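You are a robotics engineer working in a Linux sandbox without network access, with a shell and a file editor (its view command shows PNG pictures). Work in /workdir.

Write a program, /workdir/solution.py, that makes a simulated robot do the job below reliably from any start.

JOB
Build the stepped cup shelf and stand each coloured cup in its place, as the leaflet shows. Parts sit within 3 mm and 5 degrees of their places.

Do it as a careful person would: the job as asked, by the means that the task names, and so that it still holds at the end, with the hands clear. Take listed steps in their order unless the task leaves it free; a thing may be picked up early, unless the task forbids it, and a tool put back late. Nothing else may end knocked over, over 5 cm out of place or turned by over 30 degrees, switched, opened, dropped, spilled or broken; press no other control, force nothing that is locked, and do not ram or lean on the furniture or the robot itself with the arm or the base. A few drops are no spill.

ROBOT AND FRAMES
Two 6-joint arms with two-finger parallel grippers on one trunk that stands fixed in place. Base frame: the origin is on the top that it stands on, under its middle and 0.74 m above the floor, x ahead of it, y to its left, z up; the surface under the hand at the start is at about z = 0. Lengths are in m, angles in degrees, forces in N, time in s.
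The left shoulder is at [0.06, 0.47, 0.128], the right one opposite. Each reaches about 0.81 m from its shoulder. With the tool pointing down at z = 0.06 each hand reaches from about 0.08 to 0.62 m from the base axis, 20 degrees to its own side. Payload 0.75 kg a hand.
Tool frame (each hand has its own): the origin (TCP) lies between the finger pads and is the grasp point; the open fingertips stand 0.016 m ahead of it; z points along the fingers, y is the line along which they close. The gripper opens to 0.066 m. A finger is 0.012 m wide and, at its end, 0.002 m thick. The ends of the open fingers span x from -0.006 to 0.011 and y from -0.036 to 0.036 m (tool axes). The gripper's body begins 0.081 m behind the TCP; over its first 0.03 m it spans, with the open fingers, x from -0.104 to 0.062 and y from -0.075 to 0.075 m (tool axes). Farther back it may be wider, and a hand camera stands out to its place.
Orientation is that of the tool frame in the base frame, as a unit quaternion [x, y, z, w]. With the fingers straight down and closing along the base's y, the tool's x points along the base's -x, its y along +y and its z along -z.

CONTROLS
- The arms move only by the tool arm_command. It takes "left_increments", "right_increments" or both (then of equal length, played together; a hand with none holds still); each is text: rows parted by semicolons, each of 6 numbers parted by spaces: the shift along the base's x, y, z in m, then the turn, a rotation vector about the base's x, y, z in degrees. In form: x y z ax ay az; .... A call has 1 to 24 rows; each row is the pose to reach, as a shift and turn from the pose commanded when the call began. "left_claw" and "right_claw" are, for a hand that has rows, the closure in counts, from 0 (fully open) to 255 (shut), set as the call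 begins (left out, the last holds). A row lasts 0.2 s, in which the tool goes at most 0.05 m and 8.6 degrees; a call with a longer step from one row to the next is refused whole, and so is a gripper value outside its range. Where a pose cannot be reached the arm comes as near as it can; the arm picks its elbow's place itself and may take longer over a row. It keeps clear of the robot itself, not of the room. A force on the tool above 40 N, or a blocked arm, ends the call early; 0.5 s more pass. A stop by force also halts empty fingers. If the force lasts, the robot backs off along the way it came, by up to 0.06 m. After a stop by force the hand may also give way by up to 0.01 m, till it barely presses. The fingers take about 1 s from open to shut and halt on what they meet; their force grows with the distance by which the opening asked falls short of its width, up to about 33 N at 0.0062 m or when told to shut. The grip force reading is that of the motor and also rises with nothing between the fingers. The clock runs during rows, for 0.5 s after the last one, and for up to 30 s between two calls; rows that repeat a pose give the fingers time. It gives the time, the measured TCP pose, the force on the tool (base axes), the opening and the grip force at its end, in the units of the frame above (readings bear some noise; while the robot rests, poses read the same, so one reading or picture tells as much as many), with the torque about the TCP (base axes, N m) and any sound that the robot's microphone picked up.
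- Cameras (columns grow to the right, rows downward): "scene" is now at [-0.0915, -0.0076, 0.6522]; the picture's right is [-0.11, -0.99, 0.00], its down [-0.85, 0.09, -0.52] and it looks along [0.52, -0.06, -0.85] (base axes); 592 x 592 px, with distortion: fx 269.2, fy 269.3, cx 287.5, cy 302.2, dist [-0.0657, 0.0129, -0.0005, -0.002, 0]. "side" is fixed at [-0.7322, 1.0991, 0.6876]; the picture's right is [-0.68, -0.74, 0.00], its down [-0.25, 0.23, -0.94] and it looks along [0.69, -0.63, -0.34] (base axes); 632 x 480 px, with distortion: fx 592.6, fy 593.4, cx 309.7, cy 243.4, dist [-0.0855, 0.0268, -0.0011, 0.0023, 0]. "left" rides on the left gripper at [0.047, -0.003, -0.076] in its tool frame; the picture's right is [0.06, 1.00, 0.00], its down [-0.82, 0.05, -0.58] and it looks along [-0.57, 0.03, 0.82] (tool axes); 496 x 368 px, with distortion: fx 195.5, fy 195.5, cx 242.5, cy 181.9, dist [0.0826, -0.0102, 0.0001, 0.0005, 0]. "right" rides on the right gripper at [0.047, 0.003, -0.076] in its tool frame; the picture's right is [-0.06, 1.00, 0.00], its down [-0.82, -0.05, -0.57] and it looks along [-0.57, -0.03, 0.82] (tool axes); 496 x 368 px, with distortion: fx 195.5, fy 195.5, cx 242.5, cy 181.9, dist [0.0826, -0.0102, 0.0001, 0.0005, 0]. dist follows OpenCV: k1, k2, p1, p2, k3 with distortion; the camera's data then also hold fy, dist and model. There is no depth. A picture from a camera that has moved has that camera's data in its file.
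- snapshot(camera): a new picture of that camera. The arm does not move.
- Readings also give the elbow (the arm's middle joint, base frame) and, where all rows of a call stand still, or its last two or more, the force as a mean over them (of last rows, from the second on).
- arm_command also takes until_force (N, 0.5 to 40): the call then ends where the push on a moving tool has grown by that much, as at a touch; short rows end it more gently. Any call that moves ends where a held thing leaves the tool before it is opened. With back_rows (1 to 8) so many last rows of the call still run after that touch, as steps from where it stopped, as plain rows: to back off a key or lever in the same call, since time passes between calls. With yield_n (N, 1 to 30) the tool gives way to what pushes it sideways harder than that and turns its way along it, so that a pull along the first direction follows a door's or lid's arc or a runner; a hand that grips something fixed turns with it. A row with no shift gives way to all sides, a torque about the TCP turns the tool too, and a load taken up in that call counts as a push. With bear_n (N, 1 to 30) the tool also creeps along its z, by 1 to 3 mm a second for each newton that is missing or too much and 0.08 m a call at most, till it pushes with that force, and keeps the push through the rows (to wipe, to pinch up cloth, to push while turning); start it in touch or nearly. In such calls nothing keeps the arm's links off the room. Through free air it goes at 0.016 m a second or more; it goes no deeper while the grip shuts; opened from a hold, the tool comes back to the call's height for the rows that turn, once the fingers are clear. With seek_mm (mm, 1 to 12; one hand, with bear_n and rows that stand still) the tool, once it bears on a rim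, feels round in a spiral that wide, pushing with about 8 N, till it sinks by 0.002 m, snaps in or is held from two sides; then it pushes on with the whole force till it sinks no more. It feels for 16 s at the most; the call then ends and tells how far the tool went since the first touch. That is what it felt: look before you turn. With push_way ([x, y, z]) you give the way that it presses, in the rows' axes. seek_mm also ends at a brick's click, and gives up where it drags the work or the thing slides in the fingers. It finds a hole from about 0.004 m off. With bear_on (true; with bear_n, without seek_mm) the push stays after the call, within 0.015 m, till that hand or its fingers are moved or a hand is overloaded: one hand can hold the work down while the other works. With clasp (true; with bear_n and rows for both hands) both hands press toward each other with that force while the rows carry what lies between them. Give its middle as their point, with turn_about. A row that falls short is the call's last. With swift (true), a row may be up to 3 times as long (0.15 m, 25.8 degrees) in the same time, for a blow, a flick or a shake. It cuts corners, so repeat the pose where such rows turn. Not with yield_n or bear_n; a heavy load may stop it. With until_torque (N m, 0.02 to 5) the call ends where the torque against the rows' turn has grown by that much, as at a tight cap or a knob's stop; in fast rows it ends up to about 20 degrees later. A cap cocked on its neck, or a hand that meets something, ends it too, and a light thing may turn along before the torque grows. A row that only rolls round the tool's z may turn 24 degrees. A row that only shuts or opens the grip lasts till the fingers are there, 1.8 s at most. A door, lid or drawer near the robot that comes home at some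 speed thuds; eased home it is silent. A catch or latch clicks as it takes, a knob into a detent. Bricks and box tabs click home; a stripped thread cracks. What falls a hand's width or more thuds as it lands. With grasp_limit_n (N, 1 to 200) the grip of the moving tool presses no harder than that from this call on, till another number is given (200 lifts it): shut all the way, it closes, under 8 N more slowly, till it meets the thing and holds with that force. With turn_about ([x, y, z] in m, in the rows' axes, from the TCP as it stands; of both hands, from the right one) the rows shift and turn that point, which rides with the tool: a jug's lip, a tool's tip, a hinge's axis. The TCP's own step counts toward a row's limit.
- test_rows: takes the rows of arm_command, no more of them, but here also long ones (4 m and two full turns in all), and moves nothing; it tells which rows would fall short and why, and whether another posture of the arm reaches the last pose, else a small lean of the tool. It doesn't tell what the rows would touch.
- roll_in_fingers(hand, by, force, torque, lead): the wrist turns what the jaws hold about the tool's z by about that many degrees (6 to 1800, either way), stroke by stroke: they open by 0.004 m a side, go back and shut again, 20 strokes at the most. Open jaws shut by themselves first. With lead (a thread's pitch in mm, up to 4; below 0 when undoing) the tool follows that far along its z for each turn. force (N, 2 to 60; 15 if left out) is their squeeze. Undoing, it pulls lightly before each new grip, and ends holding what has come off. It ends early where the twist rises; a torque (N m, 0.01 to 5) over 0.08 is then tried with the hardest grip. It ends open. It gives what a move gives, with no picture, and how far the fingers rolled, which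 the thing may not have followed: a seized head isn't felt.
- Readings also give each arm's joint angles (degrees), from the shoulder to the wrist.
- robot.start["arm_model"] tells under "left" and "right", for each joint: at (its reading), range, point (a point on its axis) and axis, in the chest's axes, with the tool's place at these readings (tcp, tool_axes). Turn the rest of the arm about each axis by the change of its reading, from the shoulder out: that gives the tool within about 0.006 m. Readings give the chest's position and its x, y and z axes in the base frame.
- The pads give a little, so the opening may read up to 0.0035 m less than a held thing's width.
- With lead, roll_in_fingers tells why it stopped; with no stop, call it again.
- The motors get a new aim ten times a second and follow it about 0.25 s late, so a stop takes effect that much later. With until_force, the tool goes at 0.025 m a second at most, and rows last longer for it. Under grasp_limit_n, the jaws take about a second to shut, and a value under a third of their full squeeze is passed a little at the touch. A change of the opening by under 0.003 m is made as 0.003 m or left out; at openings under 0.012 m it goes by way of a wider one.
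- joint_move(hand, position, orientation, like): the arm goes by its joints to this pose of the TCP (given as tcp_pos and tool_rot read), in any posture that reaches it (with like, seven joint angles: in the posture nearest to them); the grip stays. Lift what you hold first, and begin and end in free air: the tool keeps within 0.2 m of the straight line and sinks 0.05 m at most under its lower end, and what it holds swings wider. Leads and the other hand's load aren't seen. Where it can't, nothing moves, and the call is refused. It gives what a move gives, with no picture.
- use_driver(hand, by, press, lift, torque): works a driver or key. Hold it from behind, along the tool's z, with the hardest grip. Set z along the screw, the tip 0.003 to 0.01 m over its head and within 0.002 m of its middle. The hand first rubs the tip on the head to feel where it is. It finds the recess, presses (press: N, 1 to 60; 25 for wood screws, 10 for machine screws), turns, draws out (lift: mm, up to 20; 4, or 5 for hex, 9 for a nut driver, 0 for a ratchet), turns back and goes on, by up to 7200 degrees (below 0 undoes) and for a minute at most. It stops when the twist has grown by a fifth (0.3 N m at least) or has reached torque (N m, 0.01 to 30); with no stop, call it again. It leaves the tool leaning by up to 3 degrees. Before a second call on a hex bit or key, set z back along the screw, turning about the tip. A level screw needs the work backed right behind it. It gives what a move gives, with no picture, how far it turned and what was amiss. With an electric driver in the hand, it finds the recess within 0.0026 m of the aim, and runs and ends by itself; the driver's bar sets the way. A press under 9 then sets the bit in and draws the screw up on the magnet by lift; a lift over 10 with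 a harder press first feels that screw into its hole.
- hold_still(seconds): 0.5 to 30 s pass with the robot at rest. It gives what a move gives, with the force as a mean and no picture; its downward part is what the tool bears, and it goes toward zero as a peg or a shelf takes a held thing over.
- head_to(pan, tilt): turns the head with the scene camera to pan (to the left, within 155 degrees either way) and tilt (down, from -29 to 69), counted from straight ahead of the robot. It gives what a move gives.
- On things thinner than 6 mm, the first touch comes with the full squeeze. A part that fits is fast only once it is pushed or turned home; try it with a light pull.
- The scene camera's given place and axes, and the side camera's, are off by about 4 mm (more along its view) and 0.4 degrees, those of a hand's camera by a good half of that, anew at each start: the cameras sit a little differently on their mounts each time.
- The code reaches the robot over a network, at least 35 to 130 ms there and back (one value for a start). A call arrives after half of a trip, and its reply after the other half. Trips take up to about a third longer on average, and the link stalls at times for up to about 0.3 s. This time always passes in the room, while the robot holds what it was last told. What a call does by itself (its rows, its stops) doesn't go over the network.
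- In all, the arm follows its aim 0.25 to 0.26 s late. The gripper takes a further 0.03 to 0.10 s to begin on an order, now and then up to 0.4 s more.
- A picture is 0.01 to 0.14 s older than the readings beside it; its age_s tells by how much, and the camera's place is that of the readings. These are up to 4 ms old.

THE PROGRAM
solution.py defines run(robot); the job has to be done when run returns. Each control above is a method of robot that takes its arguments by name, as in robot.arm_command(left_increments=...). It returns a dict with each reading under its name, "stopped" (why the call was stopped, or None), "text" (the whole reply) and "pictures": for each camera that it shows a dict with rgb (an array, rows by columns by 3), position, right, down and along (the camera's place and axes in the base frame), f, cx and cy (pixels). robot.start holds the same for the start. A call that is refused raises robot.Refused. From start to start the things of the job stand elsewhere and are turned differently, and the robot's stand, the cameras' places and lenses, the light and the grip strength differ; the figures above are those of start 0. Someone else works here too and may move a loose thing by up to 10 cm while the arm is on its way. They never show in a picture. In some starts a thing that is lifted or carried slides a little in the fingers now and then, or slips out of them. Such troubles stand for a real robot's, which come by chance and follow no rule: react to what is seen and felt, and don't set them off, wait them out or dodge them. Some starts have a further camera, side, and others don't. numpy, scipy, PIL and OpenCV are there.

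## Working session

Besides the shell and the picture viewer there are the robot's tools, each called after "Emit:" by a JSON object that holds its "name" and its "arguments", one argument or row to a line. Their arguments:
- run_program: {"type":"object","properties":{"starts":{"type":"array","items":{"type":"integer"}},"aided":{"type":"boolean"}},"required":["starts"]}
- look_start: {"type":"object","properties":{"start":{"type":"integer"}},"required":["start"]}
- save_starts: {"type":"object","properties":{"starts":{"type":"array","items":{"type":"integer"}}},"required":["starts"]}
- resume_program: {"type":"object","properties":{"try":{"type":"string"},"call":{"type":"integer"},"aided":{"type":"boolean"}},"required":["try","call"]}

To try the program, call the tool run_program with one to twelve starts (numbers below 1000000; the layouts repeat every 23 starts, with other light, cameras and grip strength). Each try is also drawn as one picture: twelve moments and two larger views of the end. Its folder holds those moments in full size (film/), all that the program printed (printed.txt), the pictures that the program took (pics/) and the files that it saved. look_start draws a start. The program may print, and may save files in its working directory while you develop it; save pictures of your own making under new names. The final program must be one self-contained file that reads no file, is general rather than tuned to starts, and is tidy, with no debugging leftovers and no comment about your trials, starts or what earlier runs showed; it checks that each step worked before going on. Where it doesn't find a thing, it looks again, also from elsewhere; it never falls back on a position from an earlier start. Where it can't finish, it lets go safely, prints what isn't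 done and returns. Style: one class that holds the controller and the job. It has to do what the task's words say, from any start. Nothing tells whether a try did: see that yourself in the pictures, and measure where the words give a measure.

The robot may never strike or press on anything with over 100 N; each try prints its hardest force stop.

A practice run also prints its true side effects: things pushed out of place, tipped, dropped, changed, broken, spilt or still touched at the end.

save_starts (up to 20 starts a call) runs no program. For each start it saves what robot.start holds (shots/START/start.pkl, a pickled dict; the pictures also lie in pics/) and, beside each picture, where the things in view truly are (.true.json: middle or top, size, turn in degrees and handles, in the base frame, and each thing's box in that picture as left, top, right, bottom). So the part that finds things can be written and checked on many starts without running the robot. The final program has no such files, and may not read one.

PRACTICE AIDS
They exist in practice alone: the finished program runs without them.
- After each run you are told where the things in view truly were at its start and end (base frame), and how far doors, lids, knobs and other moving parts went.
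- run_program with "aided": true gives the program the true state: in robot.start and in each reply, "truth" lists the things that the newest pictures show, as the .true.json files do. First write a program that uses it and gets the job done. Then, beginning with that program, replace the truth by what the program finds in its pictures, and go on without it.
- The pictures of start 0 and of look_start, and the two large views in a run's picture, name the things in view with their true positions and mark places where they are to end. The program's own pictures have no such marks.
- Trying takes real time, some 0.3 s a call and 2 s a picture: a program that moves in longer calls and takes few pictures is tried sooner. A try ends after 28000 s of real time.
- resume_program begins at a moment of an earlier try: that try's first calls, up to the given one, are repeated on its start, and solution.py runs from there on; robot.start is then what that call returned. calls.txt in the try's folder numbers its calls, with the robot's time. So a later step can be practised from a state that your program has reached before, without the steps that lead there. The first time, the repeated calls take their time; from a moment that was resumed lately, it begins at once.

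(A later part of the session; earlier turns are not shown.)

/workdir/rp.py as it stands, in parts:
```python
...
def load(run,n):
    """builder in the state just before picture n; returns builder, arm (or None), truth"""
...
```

```bash
cd /workdir; cat src/c_vision.py src/d_survey.py
```

```text
    # ------------------------------------------------------------------ shapes

    @staticmethod
    def make_part(kind, state, place):
        """A thing on the table; its state is fixed, racked, loose, held or built."""
        return Record(kind=kind, state=state, pose=place, step=None, origin=None, failures=[], seatings=0)

    @staticmethod
    def shape(material, solids, lines=(), rings=()):
        """A model: convex solids, and points on its edges.

        A line is (start, end, what lies to its left); a ring is (pose, radius, what lies inside, slope
        of the wall), where a ring with a slope counts only where the wall turns out of sight.
        """
        rows = []
        for start, end, mark in lines:
            span = np.subtract(end, start)
            for share in np.linspace(1.5 / norm(span), 1 - 1.5 / norm(span), int(norm(span)) - 2):
                rows.append([*(start + share * span), *(span / norm(span)), 0, 0, 0, mark])
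        for frame, radius, mark, slope in rings:
            for out in ring(1, 0, 96):
                wall = np.zeros(3) if slope is None else (out - [0, 0, slope]) / np.hypot(1, slope)
                rows.append([*moved(frame, radius * out), *frame[:3, :3] @ [-out[1], out[0], 0], *wall, mark])
        rows = np.reshape(rows, (-1, 10))
        corners = np.vstack([*solids, rows[:, :3]])
        return Record(material=material, pieces=solids, solids=[solid(piece) for piece in solids],
                      points=rows[:, :3], tangents=rows[:, 3:6], walls=rows[:, 6:9], marks=rows[:, 9],
                      radius=norm(corners, axis=1).max(), height=np.ptp(corners[:, 2]))

    def wooden(self, blocks, slots=(), rings=()):
        """A model of convex blocks, each a stack of rectangles (length, width, z), with slots (x, z of the face)."""
        solids = [np.vstack([rectangle(*level) for level in block]) for block in blocks]
        loops = [(loop, PLAIN) for corners in solids for loop in corners.reshape(-1, 4, 3)]
        loops += [(rectangle(9, 31, z)[::np.sign(z)] + (x, 0, 0), DARK) for x, z in slots]
        lines = [(loop[i - 1], loop[i], mark) for loop, mark in loops for i in range(4)]
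        lines += [(start, end, PLAIN) for corners in solids for start, end in zip(corners, corners[4:])]
        return self.shape("wood", solids, lines, rings)

    def make_shapes(self):
        """The models of all things; wooden parts are as large as their eased edges make them look."""
        shapes = {kind: self.wooden([[(length, 57.7, z) for z in (-6, 6)]], list(product(slots, (-6, 6))))
                  for kind, (length, slots) in BOARDS.items()}
        shapes["plinth"] = self.wooden([[(310, 104, -12), (310, 104, -2)], [(300, 94, -2), (300, 94, 12)]],
                                       [(x, 12) for x in PLINTH_SLOTS])
        tenons = [[(8.6, 30, 28 * end), (8.6, 30, 36.2 * end), (4.8, 26.2, 39 * end)] for end in (1, -1)]
        shapes["upright"] = self.wooden([[(11.4, 57.6, -28), (11.4, 57.6, 28)], *tenons],
                                        rings=[(pose(x, ry=90), 16, PLAIN, None) for x in (-5.7, 5.7)])
        radii, heights = np.array(CUP_PROFILE).T
        levels = np.linspace(heights[0], heights[-1], 17)
        wall = np.interp(levels, heights, radii)
        rings = [(pose(z=z), radius, PLAIN, slope) for z, radius, slope in zip(levels, wall, np.gradient(wall, levels))]
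        rings += [(pose(z=heights[-1]), radii[-1], COLOURED, None), (pose(z=heights[-1]), radii[-1] - RIM, DARK, None)]
        bowl = np.vstack([ring(radius, z, 24) for radius, z in CUP_PROFILE])
        shapes.update({colour: self.shape(colour, [bowl], rings=rings) for colour in CUPS})
        tips = [(np.add(FINGER_TIP, (0, OPENING / 2, 0)) * (1, side, 1))[::side] for side in (1, -1)]
        shapes["fingers"] = self.shape(None, [], [(tip[i], tip[i + 1], DARK) for tip in tips for i in range(3)])
        sheet = np.array([(0, -210, 0), (0, 210, 0), (145, 210, 262), (145, -210, 262)])
        shapes["leaflet"] = self.shape("white", [np.vstack([sheet, grid((160,), (-210, 210), (0, 262))])],
                                       [(sheet[i - 1], sheet[i], PLAIN) for i in range(4)])
        shapes["rack"] = self.shape(None, [grid((-102, 102), (-87, 87), (-8, 8))])
        shapes["post"] = self.shape(None, [drum(54, 10), np.vstack([drum(36, 70), ring(30, 450) - (105, 0, 0)])])
        shapes["foot"] = self.shape(None, [drum(108, 20), drum(70, 90), drum(48, 150)])
        return shapes

    # ------------------------------------------------------------------ pictures

    @staticmethod
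    def make_view(picture):
        image = cv2.GaussianBlur(picture["rgb"].astype(np.float32), (0, 0), 0.7)
        eye = pose(*np.multiply(picture["position"], 1000))
        eye[:3, :3] = Rotation.from_matrix(np.c_[picture["right"], picture["down"], picture["along"]]).as_matrix()
        lens = [[picture["f"], 0, picture["cx"]], [0, picture.get("fy", picture["f"]), picture["cy"]], [0, 0, 1]]
        return Record(image=image, eye=eye, lens=np.array(lens), dist=np.array(picture.get("dist", [0] * 5), float),
                      slopes=[cv2.Sobel(image, -1, dx, 1 - dx, scale=0.125) for dx in (1, 0)],
                      free=np.pad(np.ones(np.subtract(image.shape[:2], 6), np.uint8), 3))

    @staticmethod
    def project(view, points):
        seen = moved(inv(view.eye), points)
        x, y = (seen[:, :2] / np.maximum(seen[:, 2:], 1e-3)).T
        r2 = np.minimum(x * x + y * y, 3)
        k1, k2, p1, p2, k3 = view.dist
        gain = 1 + r2 * (k1 + r2 * (k2 + r2 * k3))
        bent = np.c_[x * gain + 2 * p1 * x * y + p2 * (r2 + 2 * x * x), y * gain + 2 * p2 * x * y + p1 * (r2 + 2 * y * y)]
        return np.clip(bent @ view.lens[:2, :2] + view.lens[:2, 2], -1e4, 1e4)

    @staticmethod
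    def rays(view, pixels):
        flat = cv2.undistortPoints(pixels.reshape(-1, 1, 2), view.lens, view.dist)[:, 0]
        return np.c_[flat, np.ones(len(flat))] @ view.eye[:3, :3].T

    @staticmethod
    def sample(image, pixels):
        return cv2.remap(image, pixels.astype(np.float32), None, cv2.INTER_LINEAR)

    def cover(self, view, mask, points):
        """Clears the mask where the convex hull of the points shows."""
        seen = moved(inv(view.eye), points)
        ahead, behind = seen[seen[:, 2] > 1], seen[seen[:, 2] <= 1, None]
        if not len(ahead):
            return
        cuts = behind + (ahead - behind) * (1 - behind[..., 2:]) / (ahead - behind)[..., 2:]
        seen = np.vstack([ahead, *cuts])
        area, corners = cv2.intersectConvexConvex(cv2.convexHull(np.float32(seen[:, :2] / seen[:, 2:])),
                                                  np.float32(rectangle(3.2, 3.2, 0)[:, :2]))
        if area > 0:
            corners = np.c_[corners[:, 0], np.ones(len(corners))]
            border = moved(view.eye, np.vstack(np.linspace(corners, np.roll(corners, -1, 0), 10, axis=1)))
            cv2.fillPoly(mask, [self.project(view, border).round().astype(np.int32)], 0)

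    def first_hit(self, origin, rays, parts, places, shrink=0.0):
        """How far each ray goes till it meets a part, and that part's index (-1 for none)."""
        reach, index = np.full(len(rays), np.inf), np.full(len(rays), -1)
        units = rays / norm(rays, axis=1)[:, None]
        for i, (part, place) in enumerate(zip(parts, places)):
            shape, offset = self.shapes[part.kind], place[:3, 3] - origin
            near = np.flatnonzero(offset @ offset - (units @ offset) ** 2 < (shape.radius + 2) ** 2)
            for planes in shape.solids:
                normals = planes[:, :3] @ place[:3, :3].T
                rate = rays[near] @ normals.T + 1e-12
                cross = (normals @ offset - planes[:, 3] - shrink) / rate
                enter = np.where(rate < 0, cross, 0).max(1)
                hit = (enter < np.where(rate > 0, cross, np.inf).min(1)) & (enter < reach[near])
                reach[near[hit]], index[near[hit]] = enter[hit], i
        return reach, index

    def outline(self, view, parts, places, others):
        """The points of the parts' edges that ought to show, about four pixels apart."""
        origin, rows = view.eye[:3, 3], []
        for i, (part, place) in enumerate(zip(parts, places)):
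            shape = self.shapes[part.kind]
            points = moved(place, shape.points)
            pixels, sight = self.project(view, points), points - origin
            # A glazed wall that faces downward mirrors the table and shows no edge.
            walls = shape.walls @ place[:3, :3].T
            shown = (np.abs((walls * sight).sum(1)) < 0.07 * norm(sight, axis=1)) & (walls[:, 2] > -0.1)
            k = np.flatnonzero(shown & (self.sample(view.free, pixels[None])[0] > 0) & (sight @ view.eye[:3, 2] > 20))
            along = self.project(view, points[k] + shape.tangents[k] @ place[:3, :3].T) - pixels[k]
            step = norm(along, axis=1) + 1e-9
            keep = np.diff(np.r_[0, np.cumsum(step)] // 4) > 0
            rows.append(np.c_[points[k], pixels[k], along[:, ::-1] * (1, -1) / step[:, None],
                              np.full(len(k), i), shape.marks[k]][keep])
        parts, places, rows = [*parts, *others], [*places, *(part.pose for part in others)], np.vstack(rows)
        rows = rows[self.first_hit(origin, rows[:, :3] - origin, parts, places, 0.3)[0] > 1]
        if len(rows) < 8:
            return None
        edge = Record(points=rows[:, :3], pixels=rows[:, 3:5], normals=rows[:, 5:7], part=rows[:, 7].astype(int),
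                      dark=rows[:, 8] == DARK, weight=np.ones(len(rows)))
        materials = np.array([str(self.shapes[part.kind].material) for part in parts] + [""])
        sides = [materials[self.first_hit(origin, self.rays(view, edge.pixels + side * edge.normals), parts, places)[1]]
                 == materials[edge.part] for side in (0.7, -0.7)]
        tints = np.array([TINTS[name][0] if name in TINTS else (0, 0, 0) for name in materials])
        edge.tint = tints[edge.part] * np.where(rows[:, 8] == COLOURED, 1, sides[0].astype(int) - sides[1])[:, None]
        # Edges that lie side by side blur into one and count for less.
        i, j = cKDTree(edge.pixels).query_pairs(3.6, output_type="ndarray").T
        apart = np.abs(((edge.pixels[i] - edge.pixels[j]) * edge.normals[i]).sum(1))
        crowded = (np.abs((edge.normals[i] * edge.normals[j]).sum(1)) > 0.9) & (apart > 0.5) & (apart < 2.8)
        edge.weight[i[crowded]] = edge.weight[j[crowded]] = 0.3
        return edge

    def edge_candidates(self, view, edge, reach):
        """For each outline point the five likeliest edges along its normal: offsets and strengths."""
        offsets = np.arange(-reach - 2.0, reach + 3)
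        normal = edge.normals[:, None]
        pixels = edge.pixels[:, None] + offsets[:, None] * normal
        colour, dx, dy = (sum(self.sample(layer, pixels + k * normal[..., ::-1] * (1, -1)) for k in (-1.2, 0, 1.2)) / 3
                          for layer in (view.image, *view.slopes))
        across = norm(dx * normal[..., :1] + dy * normal[..., 1:], axis=2)
        along = norm(dx * normal[..., 1:] - dy * normal[..., :1], axis=2)[:, 2:-2]
        before, peak, after = across[:, 1:-3], across[:, 2:-2], across[:, 3:-1]
        strength = np.maximum(peak - along - 0.8, 0) / (colour[:, 2:-2].mean(2) + 25)
        strength /= strength + 0.05
        tint = (colour * edge.tint[:, None]).sum(2) / (colour.sum(2) + 30)
        light = np.log(colour[..., 0] + 10)
        by_tint = np.clip(0.3 + (tint[:, 4:] - tint[:, :-4]) / 0.08, 0.1, 1)
        by_shade = np.clip(0.4 - (light[:, 4:] - light[:, :-4]) / 0.2, 0.15, 1)
        strength *= np.where(edge.tint.any(1)[:, None], by_tint, np.where(edge.dark[:, None], by_shade, 0.8))
        strength *= (peak >= before) & (peak > after) & (self.sample(view.free, pixels[:, 2:-2]) > 0)
        found = offsets[2:-2] + 0.5 * (before - after) / np.minimum(before - 2 * peak + after, -1e-6)
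        best = np.argsort(-strength, axis=1)[:, :5]
        return np.take_along_axis(found, best, 1), np.take_along_axis(strength, best, 1) * edge.weight[:, None]

    def fit(self, view, parts, frame, root, ignored=()):
        """Moves the parts' models, as one body, onto the picture's edges.

        They move by a shift and a turn in the frame, which is the root times six independent unknowns of unit spread.
        """
        def places(state):
            return [frame @ pose(*root @ state) @ inv(frame) @ part.pose for part in parts]

        state, random = np.zeros(6), np.random.default_rng(0)
        # The points of one edge err alike, so in the end each is trusted only a little.
        for stage, (widest, trust) in enumerate(((30, 1), (6, 0.4), (3, 0.15))):
            edge = self.outline(view, parts, places(state), self.without(*parts, *ignored))
            if edge is None:
                return Record(match=0, score=0, count=0, edge=None)
            pull = np.stack([((self.project(view, edge.points + 0.1 * axis) - edge.pixels) * edge.normals).sum(1) * 10
                             for axis in np.eye(3)], 1)
            twist = np.radians(np.cross(edge.points - frame[:3, 3], pull))
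            slope = np.c_[pull @ frame[:3, :3], twist @ frame[:3, :3]] @ root
            reach = int(np.clip(2.5 * np.percentile(norm(slope, axis=1), 80), 3, widest))
            found, strength = self.edge_candidates(view, edge, reach)
            tries = np.tile(state, (1 if stage else 20 + 3 * reach, 1))
            tries[1:] += random.normal(size=tries[1:].shape) * random.uniform(0.3, 1.5, (len(tries) - 1, 1))
            for width in np.geomspace(max(reach / 3.5, 1), 0.7, 6 if stage else 10):
                votes = strength * np.exp(-0.5 * ((found - ((tries - state) @ slope.T)[..., None]) / width) ** 2)
                aim, weight = (votes * found).sum(2) / (votes.sum(2) + 1e-9), trust * votes.max(2) / width ** 2
                certainty = slope.T * weight[:, None] @ slope + np.eye(6)
                tries = np.linalg.solve(certainty, ((weight * (aim + slope @ state)) @ slope)[..., None])[..., 0]
            votes = (strength * np.exp(-0.5 * (found - ((tries - state) @ slope.T)[..., None]) ** 2)).max(2)
            scores = votes.sum(1) - 0.5 * (tries ** 2).sum(1)
            best = scores.argmax()
            state = tries[best]
        # A model that has slid along its long edges still matches those: the worst direction counts.
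        edge.votes, telling = votes[best], (pull / norm(pull, axis=1)[:, None] @ ring(1, 0, 16).T) ** 2
        return Record(edge=edge, state=state, certainty=certainty[best], places=places(state),
                      score=scores[best], count=edge.weight.sum(),
                      match=((edge.votes @ telling + 0.3) / (edge.weight @ telling + 1)).min())

    def refit(self, view, parts, doubt, ignored=(), frame=None):
        """Fits parts whose pose is known but for these six standard deviations."""
        if frame is None:
            frame = pose(*np.mean([part.pose[:3, 3] for part in parts], 0))
        return self.fit(view, parts, frame, np.diag(doubt), ignored)

    # ------------------------------------------------------------------ finding things

    def without(self, *parts):
        return [other for other in self.parts if all(other is not part for part in parts)]

    def those(self, *states):
        return [part for part in self.parts if part.state in states]

    def on_map(self, view, layer, level):
        """A layer of the picture as seen from above, for things at this height."""
        cells = np.c_[MAP_X.ravel(), MAP_Y.ravel(), np.full(MAP_X.size, level)]
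        return self.sample(layer, self.project(view, cells).reshape(*MAP_X.shape, 2))

    def unexplained(self, view, parts):
        """The pixels in which none of these parts shows."""
        mask = view.free.copy()
        for part in parts:
            for piece in self.shapes[part.kind].pieces:
                self.cover(view, mask, moved(part.pose, piece))
        return mask

    def tint(self, view, material):
        """How much each pixel differs from the table toward the material, from 0 to 1."""
        shown = self.on_map(view, view.free, 0) > 0
        middle = shown & (np.hypot(MAP_X - 250, MAP_Y / 2) < 260)
        table = np.median(self.on_map(view, view.image, 0)[middle if middle.sum() > 5000 else shown], 0)
        (mix, excess), light = TINTS[material], view.image.sum(2)
        tint = np.clip((view.image @ np.float32(mix) / (light + 30) - table @ mix / (table.sum() + 30)) / excess, 0, 1)
        return tint * np.clip(4 * light / table.sum() - 1.4, 0, 1) if material == "white" else tint

    def search(self, view, group, turns, known):
        """The likeliest shifts and turns on the table for a group of parts, given as it would rest at the origin."""
        level, eye = group[0].pose[2, 3], view.eye[:3, 3]
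        like = np.where(self.unexplained(view, known), self.tint(view, self.shapes[group[0].kind].material), 0.25)
        evidence = np.float32(self.on_map(view, like - 0.25, level) - 0.25) * self.table
        size = max(self.shapes[part.kind].radius + norm(part.pose[:2, 3]) for part in group)
        half = int(size / CELL) + 10

        def template(near, turn):
            inside = np.zeros((2 * half + 1,) * 2, np.float32)
            for part in group:
                for piece in self.shapes[part.kind].pieces:
                    sight = moved(pose(*near, rz=turn) @ part.pose, piece) - eye
                    flat = (eye[:2] + sight[:, :2] * (level - eye[2]) / sight[:, 2:] - near) / CELL + half
                    cv2.fillConvexPoly(inside, cv2.convexHull(flat[:, ::-1].round().astype(np.int32)), 1)
            around = cv2.dilate(inside, np.ones((7, 7))) - inside
            return inside / inside.sum() - 0.7 * around / around.sum()

        def best_turns(near):
            """For every cell the best score and its turn, with the parts seen as they would be at this spot."""
            scores = np.array([cv2.filter2D(evidence, -1, template(near, turn), borderType=cv2.BORDER_CONSTANT)
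                               for turn in turns])
            return (scores.max(0) + 0.15) * self.table, np.take(turns, scores.argmax(0))

        rough, found = best_turns(eye[:2] + (0.6 * eye[2], 0))[0], []
        while len(found) < 4 and rough.max() > max([0.1] + [0.6 * score for score, _ in found]):
            near = MAP_X.flat[rough.argmax()], MAP_Y.flat[rough.argmax()]
            nearby = np.hypot(MAP_X - near[0], MAP_Y - near[1]) < max(35, 0.7 * size)
            rough[nearby] = 0
            scores, turned = best_turns(near)
            cell = (scores * nearby).argmax()
            found.append((scores.flat[cell], pose(MAP_X.flat[cell], MAP_Y.flat[cell], rz=turned.flat[cell])))
        return found

    def colour(self, view, place):
        """The colour of the cup that stands at this pose."""
        pixels = self.project(view, moved(place, np.vstack([ring(6, 14), ring(12, 14)])))[None]
        shown = self.sample(view.image, pixels)[self.sample(view.free, pixels) > 0]
        shares = np.median(shown, 0) if len(shown) else np.ones(3)
        return min(CUPS, key=lambda name: norm(shares / (shares.sum() + 1e-6) - CUPS[name]))

    def measure(self, view, part, doubt, ignored=()):
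        """Fits a part; a cup has to have its colour, and what has slots to tell its ends apart is tried both ways round."""
        def slots(result):
            edge = result.edge
            return edge.votes[edge.dark].sum() - 0.3 * edge.weight[edge.dark].sum() if edge else 0

        turns = (0, 180) if part.kind in ("plinth", "long", "medium") else (0,)
        results = [self.refit(view, [Record(kind=part.kind, pose=part.pose @ pose(rz=turn))], doubt, [part, *ignored])
                   for turn in turns]
        self.note2 = [(round(float(r.score), 1), round(float(slots(r)), 1), round(float(r.match), 2)) for r in results]
        result = max(results, key=lambda result: result.score + 2 * slots(result))
        if part.kind in CUPS and result.match and self.colour(view, result.places[0]) != part.kind:
            result.match = 0
        return result

    def locate(self, view, group, rests):
        """Looks anywhere on the table for a group of parts that would rest at the origin in these poses."""
        def models(place):
            return [Record(kind=part.kind, pose=place @ rest) for part, rest in zip(group, rests)]

        kind = group[0].kind
        turns = range(-30, 31, 4) if kind == "leaflet" else range(0, 180 if len(group) in (1, 8) else 360, 4)
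        turns = (0,) if kind in CUPS else turns
        doubt = (5, 5, 6, 4, 4, 3) if kind in BOARDS else (15, 15, 6, 0.4, 2, 6) if kind == "leaflet" else (5, 5, 3, 0.4, 0.4, 3)
        found = []
        for score, place in self.search(view, models(pose()), turns, self.without(*group)):
            result = (self.refit(view, models(place), doubt, group) if group[1:]
                      else self.measure(view, models(place)[0], doubt, group))
            if result.match > 0.2 and all(norm((other.pose - result.places[0])[:3, 3]) > 25 for other in self.without(*group)):
                found.append((score + result.match, score, result))
        self.note = [(round(float(s), 2), round(float(r.match), 2)) for _, s, r in sorted(found, key=lambda f: -f[0])]
        merit, _, result = max(found, key=lambda entry: entry[0], default=(0, 0, None))
        if merit < 0.6:
            return False
        for part, place in zip(group, result.places):
            part.pose = place
        self.parts = self.without(*group) + group
        return True

    def find_table(self, view):
        """Finds the table's far and right edges, beyond which walls may stand."""
        red, green, blue = np.moveaxis(self.on_map(view, view.image / (view.image.sum(2)[..., None] + 30), 0), 2, 0)
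        bare = np.uint8((green - blue > 0.085) & (red + blue < 2 * green - 0.04))
        _, labels, stats, _ = cv2.connectedComponentsWithStats(cv2.morphologyEx(bare, cv2.MORPH_OPEN, np.ones((9, 9))))
        top = labels == 1 + stats[1:, cv2.CC_STAT_AREA].argmax()
        sides = ConvexHull(np.c_[MAP_X[top], MAP_Y[top]]).equations
        self.walls = sides[sides[:, 0] - sides[:, 1] > 0.5]
        self.table = (np.stack([MAP_X, MAP_Y], 2) @ self.walls[:, :2].T + self.walls[:, 2]).max(2) < 0

    def find_clutter(self, view):
        """Maps what else lies on the table, and where it is known to be bare."""
        light = np.log(self.on_map(view, view.image.sum(2), 0) + 30)
        marks = np.abs(light - cv2.GaussianBlur(light, (0, 0), 2)) > 0.075

        def shown(parts):
            return cv2.erode(self.on_map(view, self.unexplained(view, parts), 0), np.ones((9, 9))) > 0

        self.clutter = marks & shown(self.parts)
        # A board may lie on battens, which then stick out from under it.
        _, heaps = cv2.connectedComponents(np.uint8(~shown([part for part in self.parts if part.kind in BOARDS])))
        propped = np.isin(heaps, heaps[cv2.dilate(np.uint8(self.clutter), np.ones((5, 5))) > 0]) & (heaps > 0)
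        self.bare = self.table & ~self.clutter & ~propped & shown(self.those("fixed", "racked"))

    def scene_view(self):
        for arm in self.arms:
            self.park(arm)
        return self.mask_arms(self.make_view(self.robot.snapshot(camera="scene")["pictures"]["scene"]))

    def mask_arms(self, view):
        for arm in self.arms:
            joints = [frame[:3, 3] for frame in self.frames(arm, arm.joints)]
            for start, end in zip(joints[1:], joints[2:]):
                self.cover(view, view.free, np.vstack([point + grid(*[(-30, 30)] * 3) for point in (start, end)]))
        return view

    def overviews(self):
        """Pictures of the table: from the head, then from the hands at several places."""
        yield self.scene_view()
        for x, y in ((330, 300), (330, -300), (300, 100), (300, -100), (100, 250), (100, -250), (380, 450), (380, -450)):
            arm = self.arms[y < 0]
            self.travel(arm, pose(x, y, 310, rz=np.degrees(np.arctan2(y - arm.shoulder[1, 3], x - 60))) @ pose(ry=155))
            yield self.look(arm)

    def survey(self):
        """Finds the leaflet and all parts, the largest first."""
        def group(kind, state, places):
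            return [self.make_part(kind, state, pose(*place)) for place in places]

        wanted = [group("leaflet", "fixed", [(0, 0, 0)]), [self.plinth], group("long", "loose", [(0, 0, 12)]),
                  group("upright", "racked", grid((-75, -25, 25, 75), (-44, 44), (44,))),
                  *(group(kind, "loose", [(0, 0, 12)]) for kind in ("medium", "short")),
                  *(group(kind, "loose", [(0, 0, 15.5)]) for kind in (*CUPS, "white"))]
        self.robot.head_to(pan=-8, tilt=55)
        first = None
        for view in self.overviews():
            if first is None:
                first = view
                self.find_table(view)
            wanted = [parts for parts in wanted if not self.locate(view, parts, [part.pose for part in parts])]
            if all(parts[0].kind == "leaflet" for parts in wanted):
                break
        else:
            raise RuntimeError("cannot find: " + ", ".join(parts[0].kind for parts in wanted))
        self.rack = self.make_part("rack", "fixed", self.those("racked")[0].pose @ pose(75, 44, -36))
        self.parts.append(self.rack)
        self.find_clutter(first)
        self.plinth.pose = upright_at(self.plinth.pose, 12)
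```

```bash
cd /workdir; cat src/z_dbg.py; cat lg.sh; cat t53.py; cat t52.py; ls runs | tail -30
```

```text
# ---------------------------------------------------------------- DEBUG
import sys, pickle, time, base64, zlib, traceback
np.set_printoptions(precision=1, suppress=True, linewidth=220)
LOG = open("log.txt", "w")


class Spy:
    def __init__(s, robot, count):
        s.r, s.start, s.Refused, s.n, s.last, s.truth, s.pics, s.calls = robot, robot.start, robot.Refused, count, robot.start, robot.start.get("truth"), 0, []

    def __getattr__(s, name):
        def call(**k):
            try:
                r = getattr(s.r, name)(**k)
            except s.r.Refused as e:
                s.n += 1
                log("REFUSED", name, e)
                raise
            s.n += 1
            s.calls.append((s.n, name, k, {a: b for a, b in r.items() if a not in ("pictures", "text")}))
            if "left_tcp_pos" in r: s.last = r
            if name == "snapshot": s.truth = r.get("truth"); s.picture = r["pictures"][k["camera"]]
            if r.get("stopped") or "sound" in r: log("STOP", name, r.get("stopped"), r.get("sound"))
            elif name in ("arm_command", "test_rows"):
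                for line in r["text"].split("\n"):
                    if any(w in line for w in ("short", "commanded", "reach", "sound", "thud")) and (name == "arm_command" or "body" in line): log("TEXT", name, line[:200])
            return r
        return call


def log(*a):
    print(f"[{SPY.n} {SPY.last.get('t', 0):.0f}]", *a, file=LOG, flush=True)


class Debug(ShelfBuilder):
    fits = []

    def fit(self, view, parts, *a):
        r = super().fit(view, parts, *a)
        if not hasattr(view, "fits"): view.fits = []
        view.fits.append(r)
        if view is getattr(self, "lastview", None) and r.count and sys._getframe(2).f_code.co_name not in ("slots", "locate") and sys._getframe(3).f_code.co_name != "locate" and sys._getframe(4).f_code.co_name != "locate":
            log("   fit", parts[0].kind, len(parts), "m%.2f n%.0f" % (r.match, r.count), "" if r.edge is None else numbers(inv(parts[0].pose) @ r.places[0]))
        return r

    def flush(self):
        view = getattr(self, "lastview", None)
        if view is not None:
            im = cv2.resize((255 * (view.image / 255.) ** 0.7).astype(np.uint8), None, fx=2, fy=2, interpolation=cv2.INTER_CUBIC)
            for f in getattr(view, "fits", []):
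                if f.edge is not None:
                    for p, g in zip(f.edge.pixels, f.edge.votes / f.edge.weight):
                        cv2.circle(im, tuple(((p + 0.5) * 8 - 2).round().astype(int)), 4, (0, 255, 0) if g > 0.25 else (0, 120, 255), -1, cv2.LINE_AA, 2)
            cv2.putText(im, str(view.number), (5, 25), 0, 0.9, (255, 0, 255), 2)
            cv2.imwrite(f"o{view.number:04d}.jpg", im[:, :, ::-1], [cv2.IMWRITE_JPEG_QUALITY, 88])
        self.lastview = None

    def state(self):
        return {k: v for k, v in self.__dict__.items() if k not in ("robot", "shapes", "lastview")}

    def make_view(self, picture):
        self.flush()
        view = super().make_view(picture)
        view.number = SPY.n
        if hasattr(self, "covariance"):
            self.lastview = view
            small = {k: v for k, v in self.state().items() if k not in ("table", "bare", "clutter")}
            pickle.dump((picture, small, SPY.truth), open(f"p{SPY.n:04d}.pkl", "wb"))
        return view

    def look(self, arm, *a, **k):
        view = super().look(arm, *a, **k)
        log("  look", arm.name, "shelf", getattr(view, "shelf_seen", None), "d%.0f" % getattr(self, "note6", 0), "off", arm.offsets, "w%.1f" % arm.width)
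        T = [t for t in SPY.truth or [] if "plinth" in t["name"]]
        if T:
            P = pose(*np.multiply(T[0]["centre"], 1000), rz=T[0]["yaw"])
            if P[:2, 0] @ self.plinth.pose[:2, 0] < 0: P = P @ pose(rz=180)
            log("   plinth true-est", numbers(inv(self.plinth.pose) @ P)[[0, 1, 2, 5]])
        if arm.held and SPY.truth:
            t = min(SPY.truth, key=lambda t: norm(np.multiply(t["centre"], 1000) - arm.held.pose[:3, 3]))
            log("   held true-est", inv(self.plinth.pose)[:3, :3] @ (np.multiply(t["centre"], 1000) - arm.held.pose[:3, 3]), "yaw %.0f/%.1f tilt %s/%.1f" % (t["yaw"], heading(arm.held.pose), t["tilt"], np.degrees(np.arccos(min(1, abs(arm.held.pose[2, 2]))))))
        return view

    def travel(self, arm, target, *a):
        super().travel(arm, target, *a)
        log("  travel", arm.name, target[:3, 3], "room %.0f" % self.note3)

    def settle(self, arm, target, *a):
        n = SPY.n
        try:
            super().settle(arm, target, *a)
        finally:
            log("  settle", SPY.n - n, np.array(self.miss(arm, target)))

    def follow(self, arm, stops, *a):
        super().follow(arm, stops, *a)
        if a: log("  follow", len(stops), "miss", np.array(self.miss(arm, stops[-1])), "F", np.array(SPY.last[arm.name + "_contact_force"]))

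    def claw(self, arm, *a):
        super().claw(arm, *a)
        log("  claw", a, "w%.1f" % arm.width, "f", SPY.last[arm.name + "_grasp_force"])

    def pick(self, plan):
        log("PICK", plan.part.kind, plan.arm.name, "lean", plan.lean, "cost %.2f" % plan.cost, plan.part.pose[:3, 3])
        return super().pick(plan)

    def put(self, arm, *a):
        log("PUT", arm.held.kind, "" if arm.spot is None else arm.spot[:3, 3])
        return super().put(arm, *a)

    def take_back(self, arm):
        log("TAKE BACK", arm.held.kind)
        return super().take_back(arm)

    def let_go(self, arm):
        self.note5, part = None, arm.held
        super().let_go(arm)
        if arm.spot is None: log("SITS", part.kind, part.state == "built", None if self.note5 is None else np.r_[self.note5[0], self.note5[1]])

    def measure(self, view, part, *a):
        r = super().measure(view, part, *a)
        if len(self.note2) > 1 and sys._getframe(1).f_code.co_name != "locate": log("   measure", part.kind, self.note2)
        return r

    def locate(self, view, group, *a):
        r = super().locate(view, group, *a)
        log("  locate", group[0].kind, r, self.note, group[0].pose[:3, 3])
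        return r

    def recover(self):
        log("RECOVER")
        try:
            super().recover()
        except RuntimeError as e:
            log("TROUBLE in recover", e)
            print(f"[{SPY.n}] recover", str(e)[:70])
            raise

    def persist(self, attempt, *arguments, **k):
        def logged(*a):
            self.flush()
            if attempt.__name__ == "build_in" and any(part.step == a[0] for part in self.those("built")): return True
            log("=====", attempt.__name__, *[getattr(x, "name", x) for x in a], "cpu %.0f" % time.process_time())
            pickle.dump((self.state(), attempt.__name__, a), open(f"s{SPY.n:04d}.pkl", "wb"))
            try:
                return attempt(*a)
            except RuntimeError as e:
                log("TROUBLE", e)
                print(f"[{SPY.n}]", attempt.__name__[:5], *[getattr(x, "name", x) for x in a], str(e).replace("the ", "").replace("arm did not get there: stopped in", "")[:70])
                raise
        return super().persist(logged, *arguments, **k)


def check(T, b):
    P = [t for t in T if "plinth" in t["name"]]
    if not P: return
    P = pose(*np.multiply(P[0]["centre"], 1000), rz=P[0]["yaw"])
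    if P[:2, 0] @ b.plinth.pose[:2, 0] < 0: P = P @ pose(rz=180)
    seats = np.array([b.seat(i)[:3, 3] for i in range(len(STEPS))])
    def errs(P): return [(t, min((moved(inv(P), np.multiply(t["centre"], 1000)) - s for s in seats), key=norm)) for t in T if "plinth" not in t["name"]]
    P = min((P @ pose(rz=a) for a in np.arange(-.5, .51, .1)), key=lambda P: sum(min(norm(e), 3) ** 2 for t, e in errs(P) if "cup" not in t["name"]))
    log("CHECK", *(f"{t['name'].split()[1][:3]}{e}t{t['tilt']}" for t, e in errs(P)))
    print("worst cup %.1f wood %.1f" % tuple(max([0] + [norm(e) for t, e in errs(P) if ("cup" in t["name"]) == c]) for c in (True, False)), "tilt", max(t["tilt"] for t in T), "built", len(b.those("built")) - 1)


def run(robot):
    global SPY
    SPY = Spy(robot, RESUME[0] if RESUME else 0)
    if RESUME:
        b = Debug.__new__(Debug)
        b.robot, b.shapes = SPY, b.make_shapes()
        state, name, a = pickle.loads(zlib.decompress(base64.b64decode(RESUME[1])))
        b.__dict__.update(state)
    else:
        b = Debug(SPY)
    try:
        b.work()
    except Exception:
        log(traceback.format_exc()); print("FAILED", traceback.format_exc()[-150:])
    if SPY.truth is not None:
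        SPY.snapshot(camera="scene")
        check(SPY.truth, b)
    b.flush()
    log("FINAL", b.plinth.pose[:3, 3], heading(b.plinth.pose))
    log("END cpu %.0f" % time.process_time())
    print("calls", SPY.n, "t", SPY.last.get("t"))
    pickle.dump(SPY.calls, open("calls.pkl", "wb"))
#!/bin/bash
# lg.sh run from to [pattern to drop]
d=runs/$1; [ -d $d ] || d=$(ls -d runs/$1* | head -1)
awk -v a=$2 -v b=$3 '{n=substr($1,2)+0; if(n>=a&&n<=b)print}' $d/log.txt | grep -v " n0 $" | grep -Ev "${4:-zzzz}" | sed -E 's/^\[([0-9]+) [0-9]+\]/\1/; s/ +/ /g; s/\[ /[/g; s/ \]/]/g; s/-0\.( |\])/0\1/g; s/\.( |\])/\1/g' | cut -c1-150
from t52 import *
from scipy.optimize import least_squares,minimize
np.set_printoptions(precision=1,suppress=True,linewidth=200)
B.shapes=B.make_shapes()
X=[d for d in D if 'body' in d.why]
P=B.hand_points(66)
for d in X:
    d.P=moved(d.T,P)-(*d.arm.shoulder[:2,3],0)
    foot=Record(kind='foot',pose=pose(*d.arm.shoulder[:2,3])); B.walls=np.zeros((0,3))
    d.g=B.gaps(moved(d.T,P),B.obstacles([foot]))[:3]
G=np.array([d.g for d in X]); print('gaps now',np.percentile(G.min(1),[0,5,25,50,75,95,100]))
# by azimuth
for a in range(-100,100,20):
    g=[d.g.min() for d in X if a<=d.az<a+20]
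    if g: print(a,len(g),np.percentile(g,[5,50,95]))
def gap(p,Q):
    r=np.hypot(Q[...,0]-p[4],Q[...,1]); z=Q[...,2]
    return np.minimum(np.maximum(r-p[0],z-p[1]),np.maximum(r-p[2],z-p[3])).min(-1)
Q=np.array([d.P for d in X])
for p0 in ([110,100,80,160,0],[120,80,90,140,0],[100,120,70,170,0]):
    s=least_squares(gap,p0,args=(Q,),loss='soft_l1',f_scale=5); print(s.x,np.percentile(s.fun,[0,5,25,50,75,95,100]))
import pickle,re,collections
from dev import *
O=pickle.load(open('runs/023_start1/reach.pkl','rb'))
B=ShelfBuilder.__new__(ShelfBuilder); D=[]
c=collections.Counter()
for name,turn,lean,z,az,radii,poses,text in O:
    m=re.search(r'\(row (\d+): (.*?); short by ([\d.]+) m and ([\d.]+)',text)
    if not m: c['ok']+=1; continue
    row=int(m[1]); c[m[2]]+=1
    arm=Record(shoulder=pose(60,470 if name=='left' else -470,128))
    r=radii[max(row-2,0)]+float(m[3])*1000
    T=pose(*arm.shoulder[:2,3],rz=az)@pose(r,0,z,rz=turn)@pose(ry=180-lean)
    D.append(Record(why=m[2],row=row,turn=turn,lean=lean,z=z,az=az,r=r,T=T,arm=arm,q=B.inverse(arm,T),ang=float(m[4]),name=name))
if __name__=='__main__':
    print(c)
    for why in c:
        X=[d for d in D if d.why==why and 'body' not in why]
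        if X: print(why,np.array([d.q for d in X]).round()[:6],[d.row for d in X][:6])
    for lean in (0,10,30):
      for z in ((3,10,15),(45,65),(110,)):
        print('lean',lean,'z',z,' '.join('%.0f:%.0f'%(d.turn,d.r) for d in sorted(D,key=lambda d:d.turn) if d.lean==lean and d.z in z and 'body' in d.why))
017_start11
017_start3
017_start4
017_start6
017_start9
018_start12
018_start13
018_start14
018_start15
018_start16
018_start17
018_start18
018_start19
018_start20
018_start21
018_start22
019_start14
019_start16
019_start17
019_start19
019_start20
019_start9
020_start9
021_start1
021_start16
021_start17
021_start9
022_start1
023_start1
024_start1
```

```bash
cd /workdir; cat solution.py | tail -60; ls runs/024_start1 | head; python3 - <<'E'
import pickle,collections,re
O=pickle.load(open('runs/024_start1/reach.pkl','rb'))
print(len(O)); 
c=collections.Counter()
ex={}
def walk(o):
    if isinstance(o,str): yield o
    elif isinstance(o,(list,tuple)):
        for x in o: yield from walk(x)
    elif isinstance(o,dict):
        for x in o.values(): yield from walk(x)
for t in walk(O):
    if len(t)>20:
        k=re.sub(r'[-\d.]+(, [-\d.]+)*','N',t); c[k]+=1; ex[k]=t
for k,n in c.most_common(12): print(n,ex[k][:500]); print()
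E
```

```text
            taken = [other.step for other in self.parts]
            part.step = next(step for step, (kind, _, _) in enumerate(STEPS) if kind == part.kind and step not in taken)

    def build(self):
        if self.table is None:
            self.survey()
            self.assign()
            for arm in self.arms[::-1]:
                self.persist(self.calibrate, arm)
        if len(self.those("built")) == 1:
            self.persist(self.slide_plinth, tries=24)
            self.persist(self.make_room)
        for step in range(len(STEPS)):
            self.persist(self.build_in, step)

    def work(self):
        """Does as much of the job as can be done, takes the hands clear, and tells what is left."""
        try:
            self.build()
        except (RuntimeError, self.robot.Refused) as error:
            print(f"Cannot go on: {error}.")
        for arm in self.arms * 3:
            with suppress(RuntimeError, self.robot.Refused):
                if arm.held:
                    self.take_back(arm)
                self.park(arm)
        done = [part.step for part in self.those("built")]
        left = [f"{step + 1} ({kind})" for step, (kind, _, _) in enumerate(STEPS) if step not in done]
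        print("Steps not done: " + ", ".join(left) if left else "The shelf is built and the cups stand in their places.")


def run(robot):
    import pickle, re, time
    b = ShelfBuilder(robot)
    rng = np.random.default_rng(0)
    out = []
    arm = b.arms[1]
    b.park(arm)
    cases = []
    while len(cases) < 70:
        turn, lean, z, az, r = rng.uniform(-180, 180), rng.choice([0, 0, 10, 20, 30, -10]), rng.choice([3, 10, 15]), rng.uniform(-10, 95), rng.uniform(155, 205)
        tool = pose(*arm.shoulder[:2, 3], rz=az) @ pose(r, 0, z, rz=turn) @ pose(ry=180 - lean)
        if b.slack(b.solve(arm, tool)) > 0:
            cases.append(tool)
    for where in range(3):
        if where == 0:
            res = []
            for tool in cases:
                path = np.array(b.way(arm, tool, 200))
                poses = [b.frames(arm, joints)[-1] for joints in path[np.linspace(0, len(path) - 1, 24).astype(int)]]
                res.append(robot.test_rows(**b.rows(arm, poses))["text"])
            out.append(res)
        if where == 1:
            b.travel(arm, pose(220, -20, 230, rz=-60) @ pose(ry=180))
        if where == 2:
            b.travel(arm, pose(250, -430, 90, rz=160) @ pose(ry=180))
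        t0 = time.time()
        out.append([robot.test_rows(**b.rows(arm, [tool]))["text"] for tool in cases])
        print(arm.joints.round(), time.time() - t0)
    pickle.dump(out, open("reach.pkl", "wb"))
calls.txt
film
film.png
pics
printed.txt
reach.pkl
solution.py
4
146 every row is in reach

47 right hand would fall short: row 1 (row 1: the arm would meet the robot's body; short by 0.074 m and 18.0 degrees; no clear posture reaches the last pose from here; it does with the tool turned by [-10.0, 8.0, 7.0] degrees about the base axes)

45 right hand would fall short: row 1 (row 1: joint 6 at its end (1 is at the shoulder); short by 0.111 m and 79.0 degrees; another posture of the arm reaches the last pose)

22 right hand would fall short: row 1 (row 1: the arm would meet the robot's body; short by 0.049 m and 46.0 degrees; another posture of the arm reaches the last pose)

14 right hand would fall short: row 1 (row 1: joint 6 at its end (1 is at the shoulder); short by 0.254 m and 101.0 degrees; no clear posture reaches the last pose from here; it does with the tool turned by [-10.0, 8.0, 7.0] degrees about the base axes)

6 right hand would fall short: row 1 (row 1: the arm would meet the robot's body; short by 0.093 m and 111.0 degrees; no clear posture reaches the last pose from here)
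```

```bash
cd /workdir; ls runs/021_start17 | grep -v '^[ops][0-9]'; grep -E "=====|TROUBLE|PICK|PUT|SITS|locate" runs/021_start17/log.txt | cut -c1-150 | head -70; cat t12.py
```

```text
calls.pkl
calls.txt
film
film.png
log.txt
pics
printed.txt
solution.py
[6 21]   locate leaflet True [(0.52, 0.78)] [512.6  25.3   7.4]
[6 21]   locate plinth True [(0.86, 0.62), (0.86, 0.6)] [298.9  44.6  12.3]
[6 21]   locate long True [(0.84, 0.61), (0.72, 0.27)] [ 375.4 -265.7   12.7]
[6 21]   locate upright True [(0.69, 0.4)] [500.3 284.2  43.4]
[6 21]   locate medium True [(0.82, 0.44)] [ 355.2 -408.8   11. ]
[6 21]   locate short True [(0.83, 0.47)] [ 357.7 -179.    12.4]
[6 21]   locate blue True [(0.68, 0.51)] [166.1 132.2  15.7]
[6 21]   locate red True [(0.56, 0.4)] [230.7 285.1  15.5]
[6 21]   locate green True [(0.64, 0.4)] [314.2 337.7  15.1]
[6 21]   locate yellow True [(0.65, 0.37)] [204.2 360.3  15.6]
[6 21]   locate white True [(0.58, 0.42), (0.58, 0.39)] [384.6 533.   15.3]
[6 21]   locate white True [(0.58, 0.39)] [603.2 301.9  15.4]
[6 21] ===== calibrate right cpu 8
[15 51] ===== calibrate left cpu 9
[25 80] ===== slide_plinth cpu 10
[25 80] PICK blue left lean 10 cost 0.10 [161.9 134.3  14.5]
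[33 97] PUT blue [ 80.  120.   15.1]
[40 109] ===== slide_plinth cpu 12
[58 153] ===== slide_plinth cpu 14
[78 197] ===== slide_plinth cpu 16
[78 197] ===== make_room cpu 16
[88 197] PICK white left lean 30 cost 0.66 [603.2 301.9  15.4]
[92 215] TROUBLE the white part lies otherwise than planned
[95 219] ===== make_room cpu 20
[95 219] ===== build_in 0 cpu 47
[95 219] PICK upright left lean 10 cost 0.25 [409.1 291.7  42.9]
[103 269] PUT upright 
[116 289] SITS upright True [-0.1 -0.1  0.  -0.2 -0.1]
[116 289] ===== build_in 1 cpu 50
[116 289] PICK upright left lean 10 cost 0.26 [399.2 343.6  43.4]
[123 303] PUT upright 
[141 332] SITS upright True [ 0.3  0.5 -0.5  0.1 -0.4]
[141 332] ===== build_in 2 cpu 52
[141 332] PICK upright left lean 20 cost 0.19 [485.  288.7  42.5]
[149 349] PUT upright 
[163 371] SITS upright True [ 0.6  0.3 -0.9  0.3 -0.5]
[163 371] ===== build_in 3 cpu 54
[163 371] PICK white left lean 30 cost 1.67 [583.7 308.   12.5]
[166 382] TROUBLE the white part lies otherwise than planned
[169 386] ===== build_in 3 cpu 54
[169 386] TROUBLE neither hand gets at the white part
[172 407] ===== build_in 3 cpu 72
[172 407] TROUBLE neither hand gets at the white part
[175 433] ===== build_in 3 cpu 95
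[175 433] TROUBLE neither hand gets at the white part
[178 460] ===== build_in 3 cpu 117
[178 460] TROUBLE neither hand gets at the white part
[181 484] ===== build_in 3 cpu 138
[181 484] TROUBLE neither hand gets at the white part
[184 508] ===== build_in 3 cpu 158
[184 508] TROUBLE neither hand gets at the white part
[187 531] ===== build_in 3 cpu 177
[187 531] TROUBLE neither hand gets at the white part
[190 556] ===== build_in 3 cpu 198
[190 556] TROUBLE neither hand gets at the white part
[193 580] ===== build_in 3 cpu 218
[193 580] TROUBLE neither hand gets at the white part
[196 604] ===== build_in 3 cpu 238
[196 604] TROUBLE neither hand gets at the white part
[199 627] ===== build_in 3 cpu 257
[199 627] TROUBLE neither hand gets at the white part
# offline dry run of the planners on the surveyed layouts
from dev import *
def load(s):
    B=ShelfBuilder(Record(start=survey(s)[0])); B.__dict__.update(pickle.load(open(f'v/w{s}.pkl','rb'))); return B
if __name__=='__main__':
  for s in map(int,sys.argv[1:]):
    t0=time.time(); B=load(s); B.assign(); out=f'{s}:'; tests=[]
    B.robot.test_rows=lambda **k:(tests.append(0),{'text':''})[1]
    def carry(plan,spot=None):
        global out
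        part=plan.part
        if spot is not None:
            out+=f' {part.kind[:3]}>{plan.arm.name[0]}{plan.lean}({spot[0,3]:.0f},{spot[1,3]:.0f})'+(f'!{plan.ease:.1f}' if plan.ease<0.35 else ''); part.pose=spot
        else:
            out+=f' {part.kind[0]}{plan.arm.name[0].upper()}{plan.lean}'+(f'!{plan.ease:.1f}' if plan.ease<0.35 else '')
            part.pose=B.plinth.pose@B.seat(part.step); part.state='built'
    def drag(path,arm,pinch,n):
        global out
        B.plinth.pose=path[n-1]; out+=f' S{arm.name[0]}{n}'
    B.carry=carry; B.drag=drag; B.travel=lambda *a:0; B.look=lambda *a:0
    try:
        for i in range(12):
            if B.slide_plinth(): break
        B.site=B.plinth.pose; out+=f' [{B.site[0,3]:.0f},{B.site[1,3]:.0f}]'
        for i in range(8):
            if B.make_room(): break
        out+=' |'
        for k in range(len(STEPS)):
            for i in range(3):
                if B.build_in(k): break
    except RuntimeError as e: out+=' FAIL '+str(e)
    print(out,'T%d %.0fs'%(len(tests),time.time()-t0),flush=True)
```

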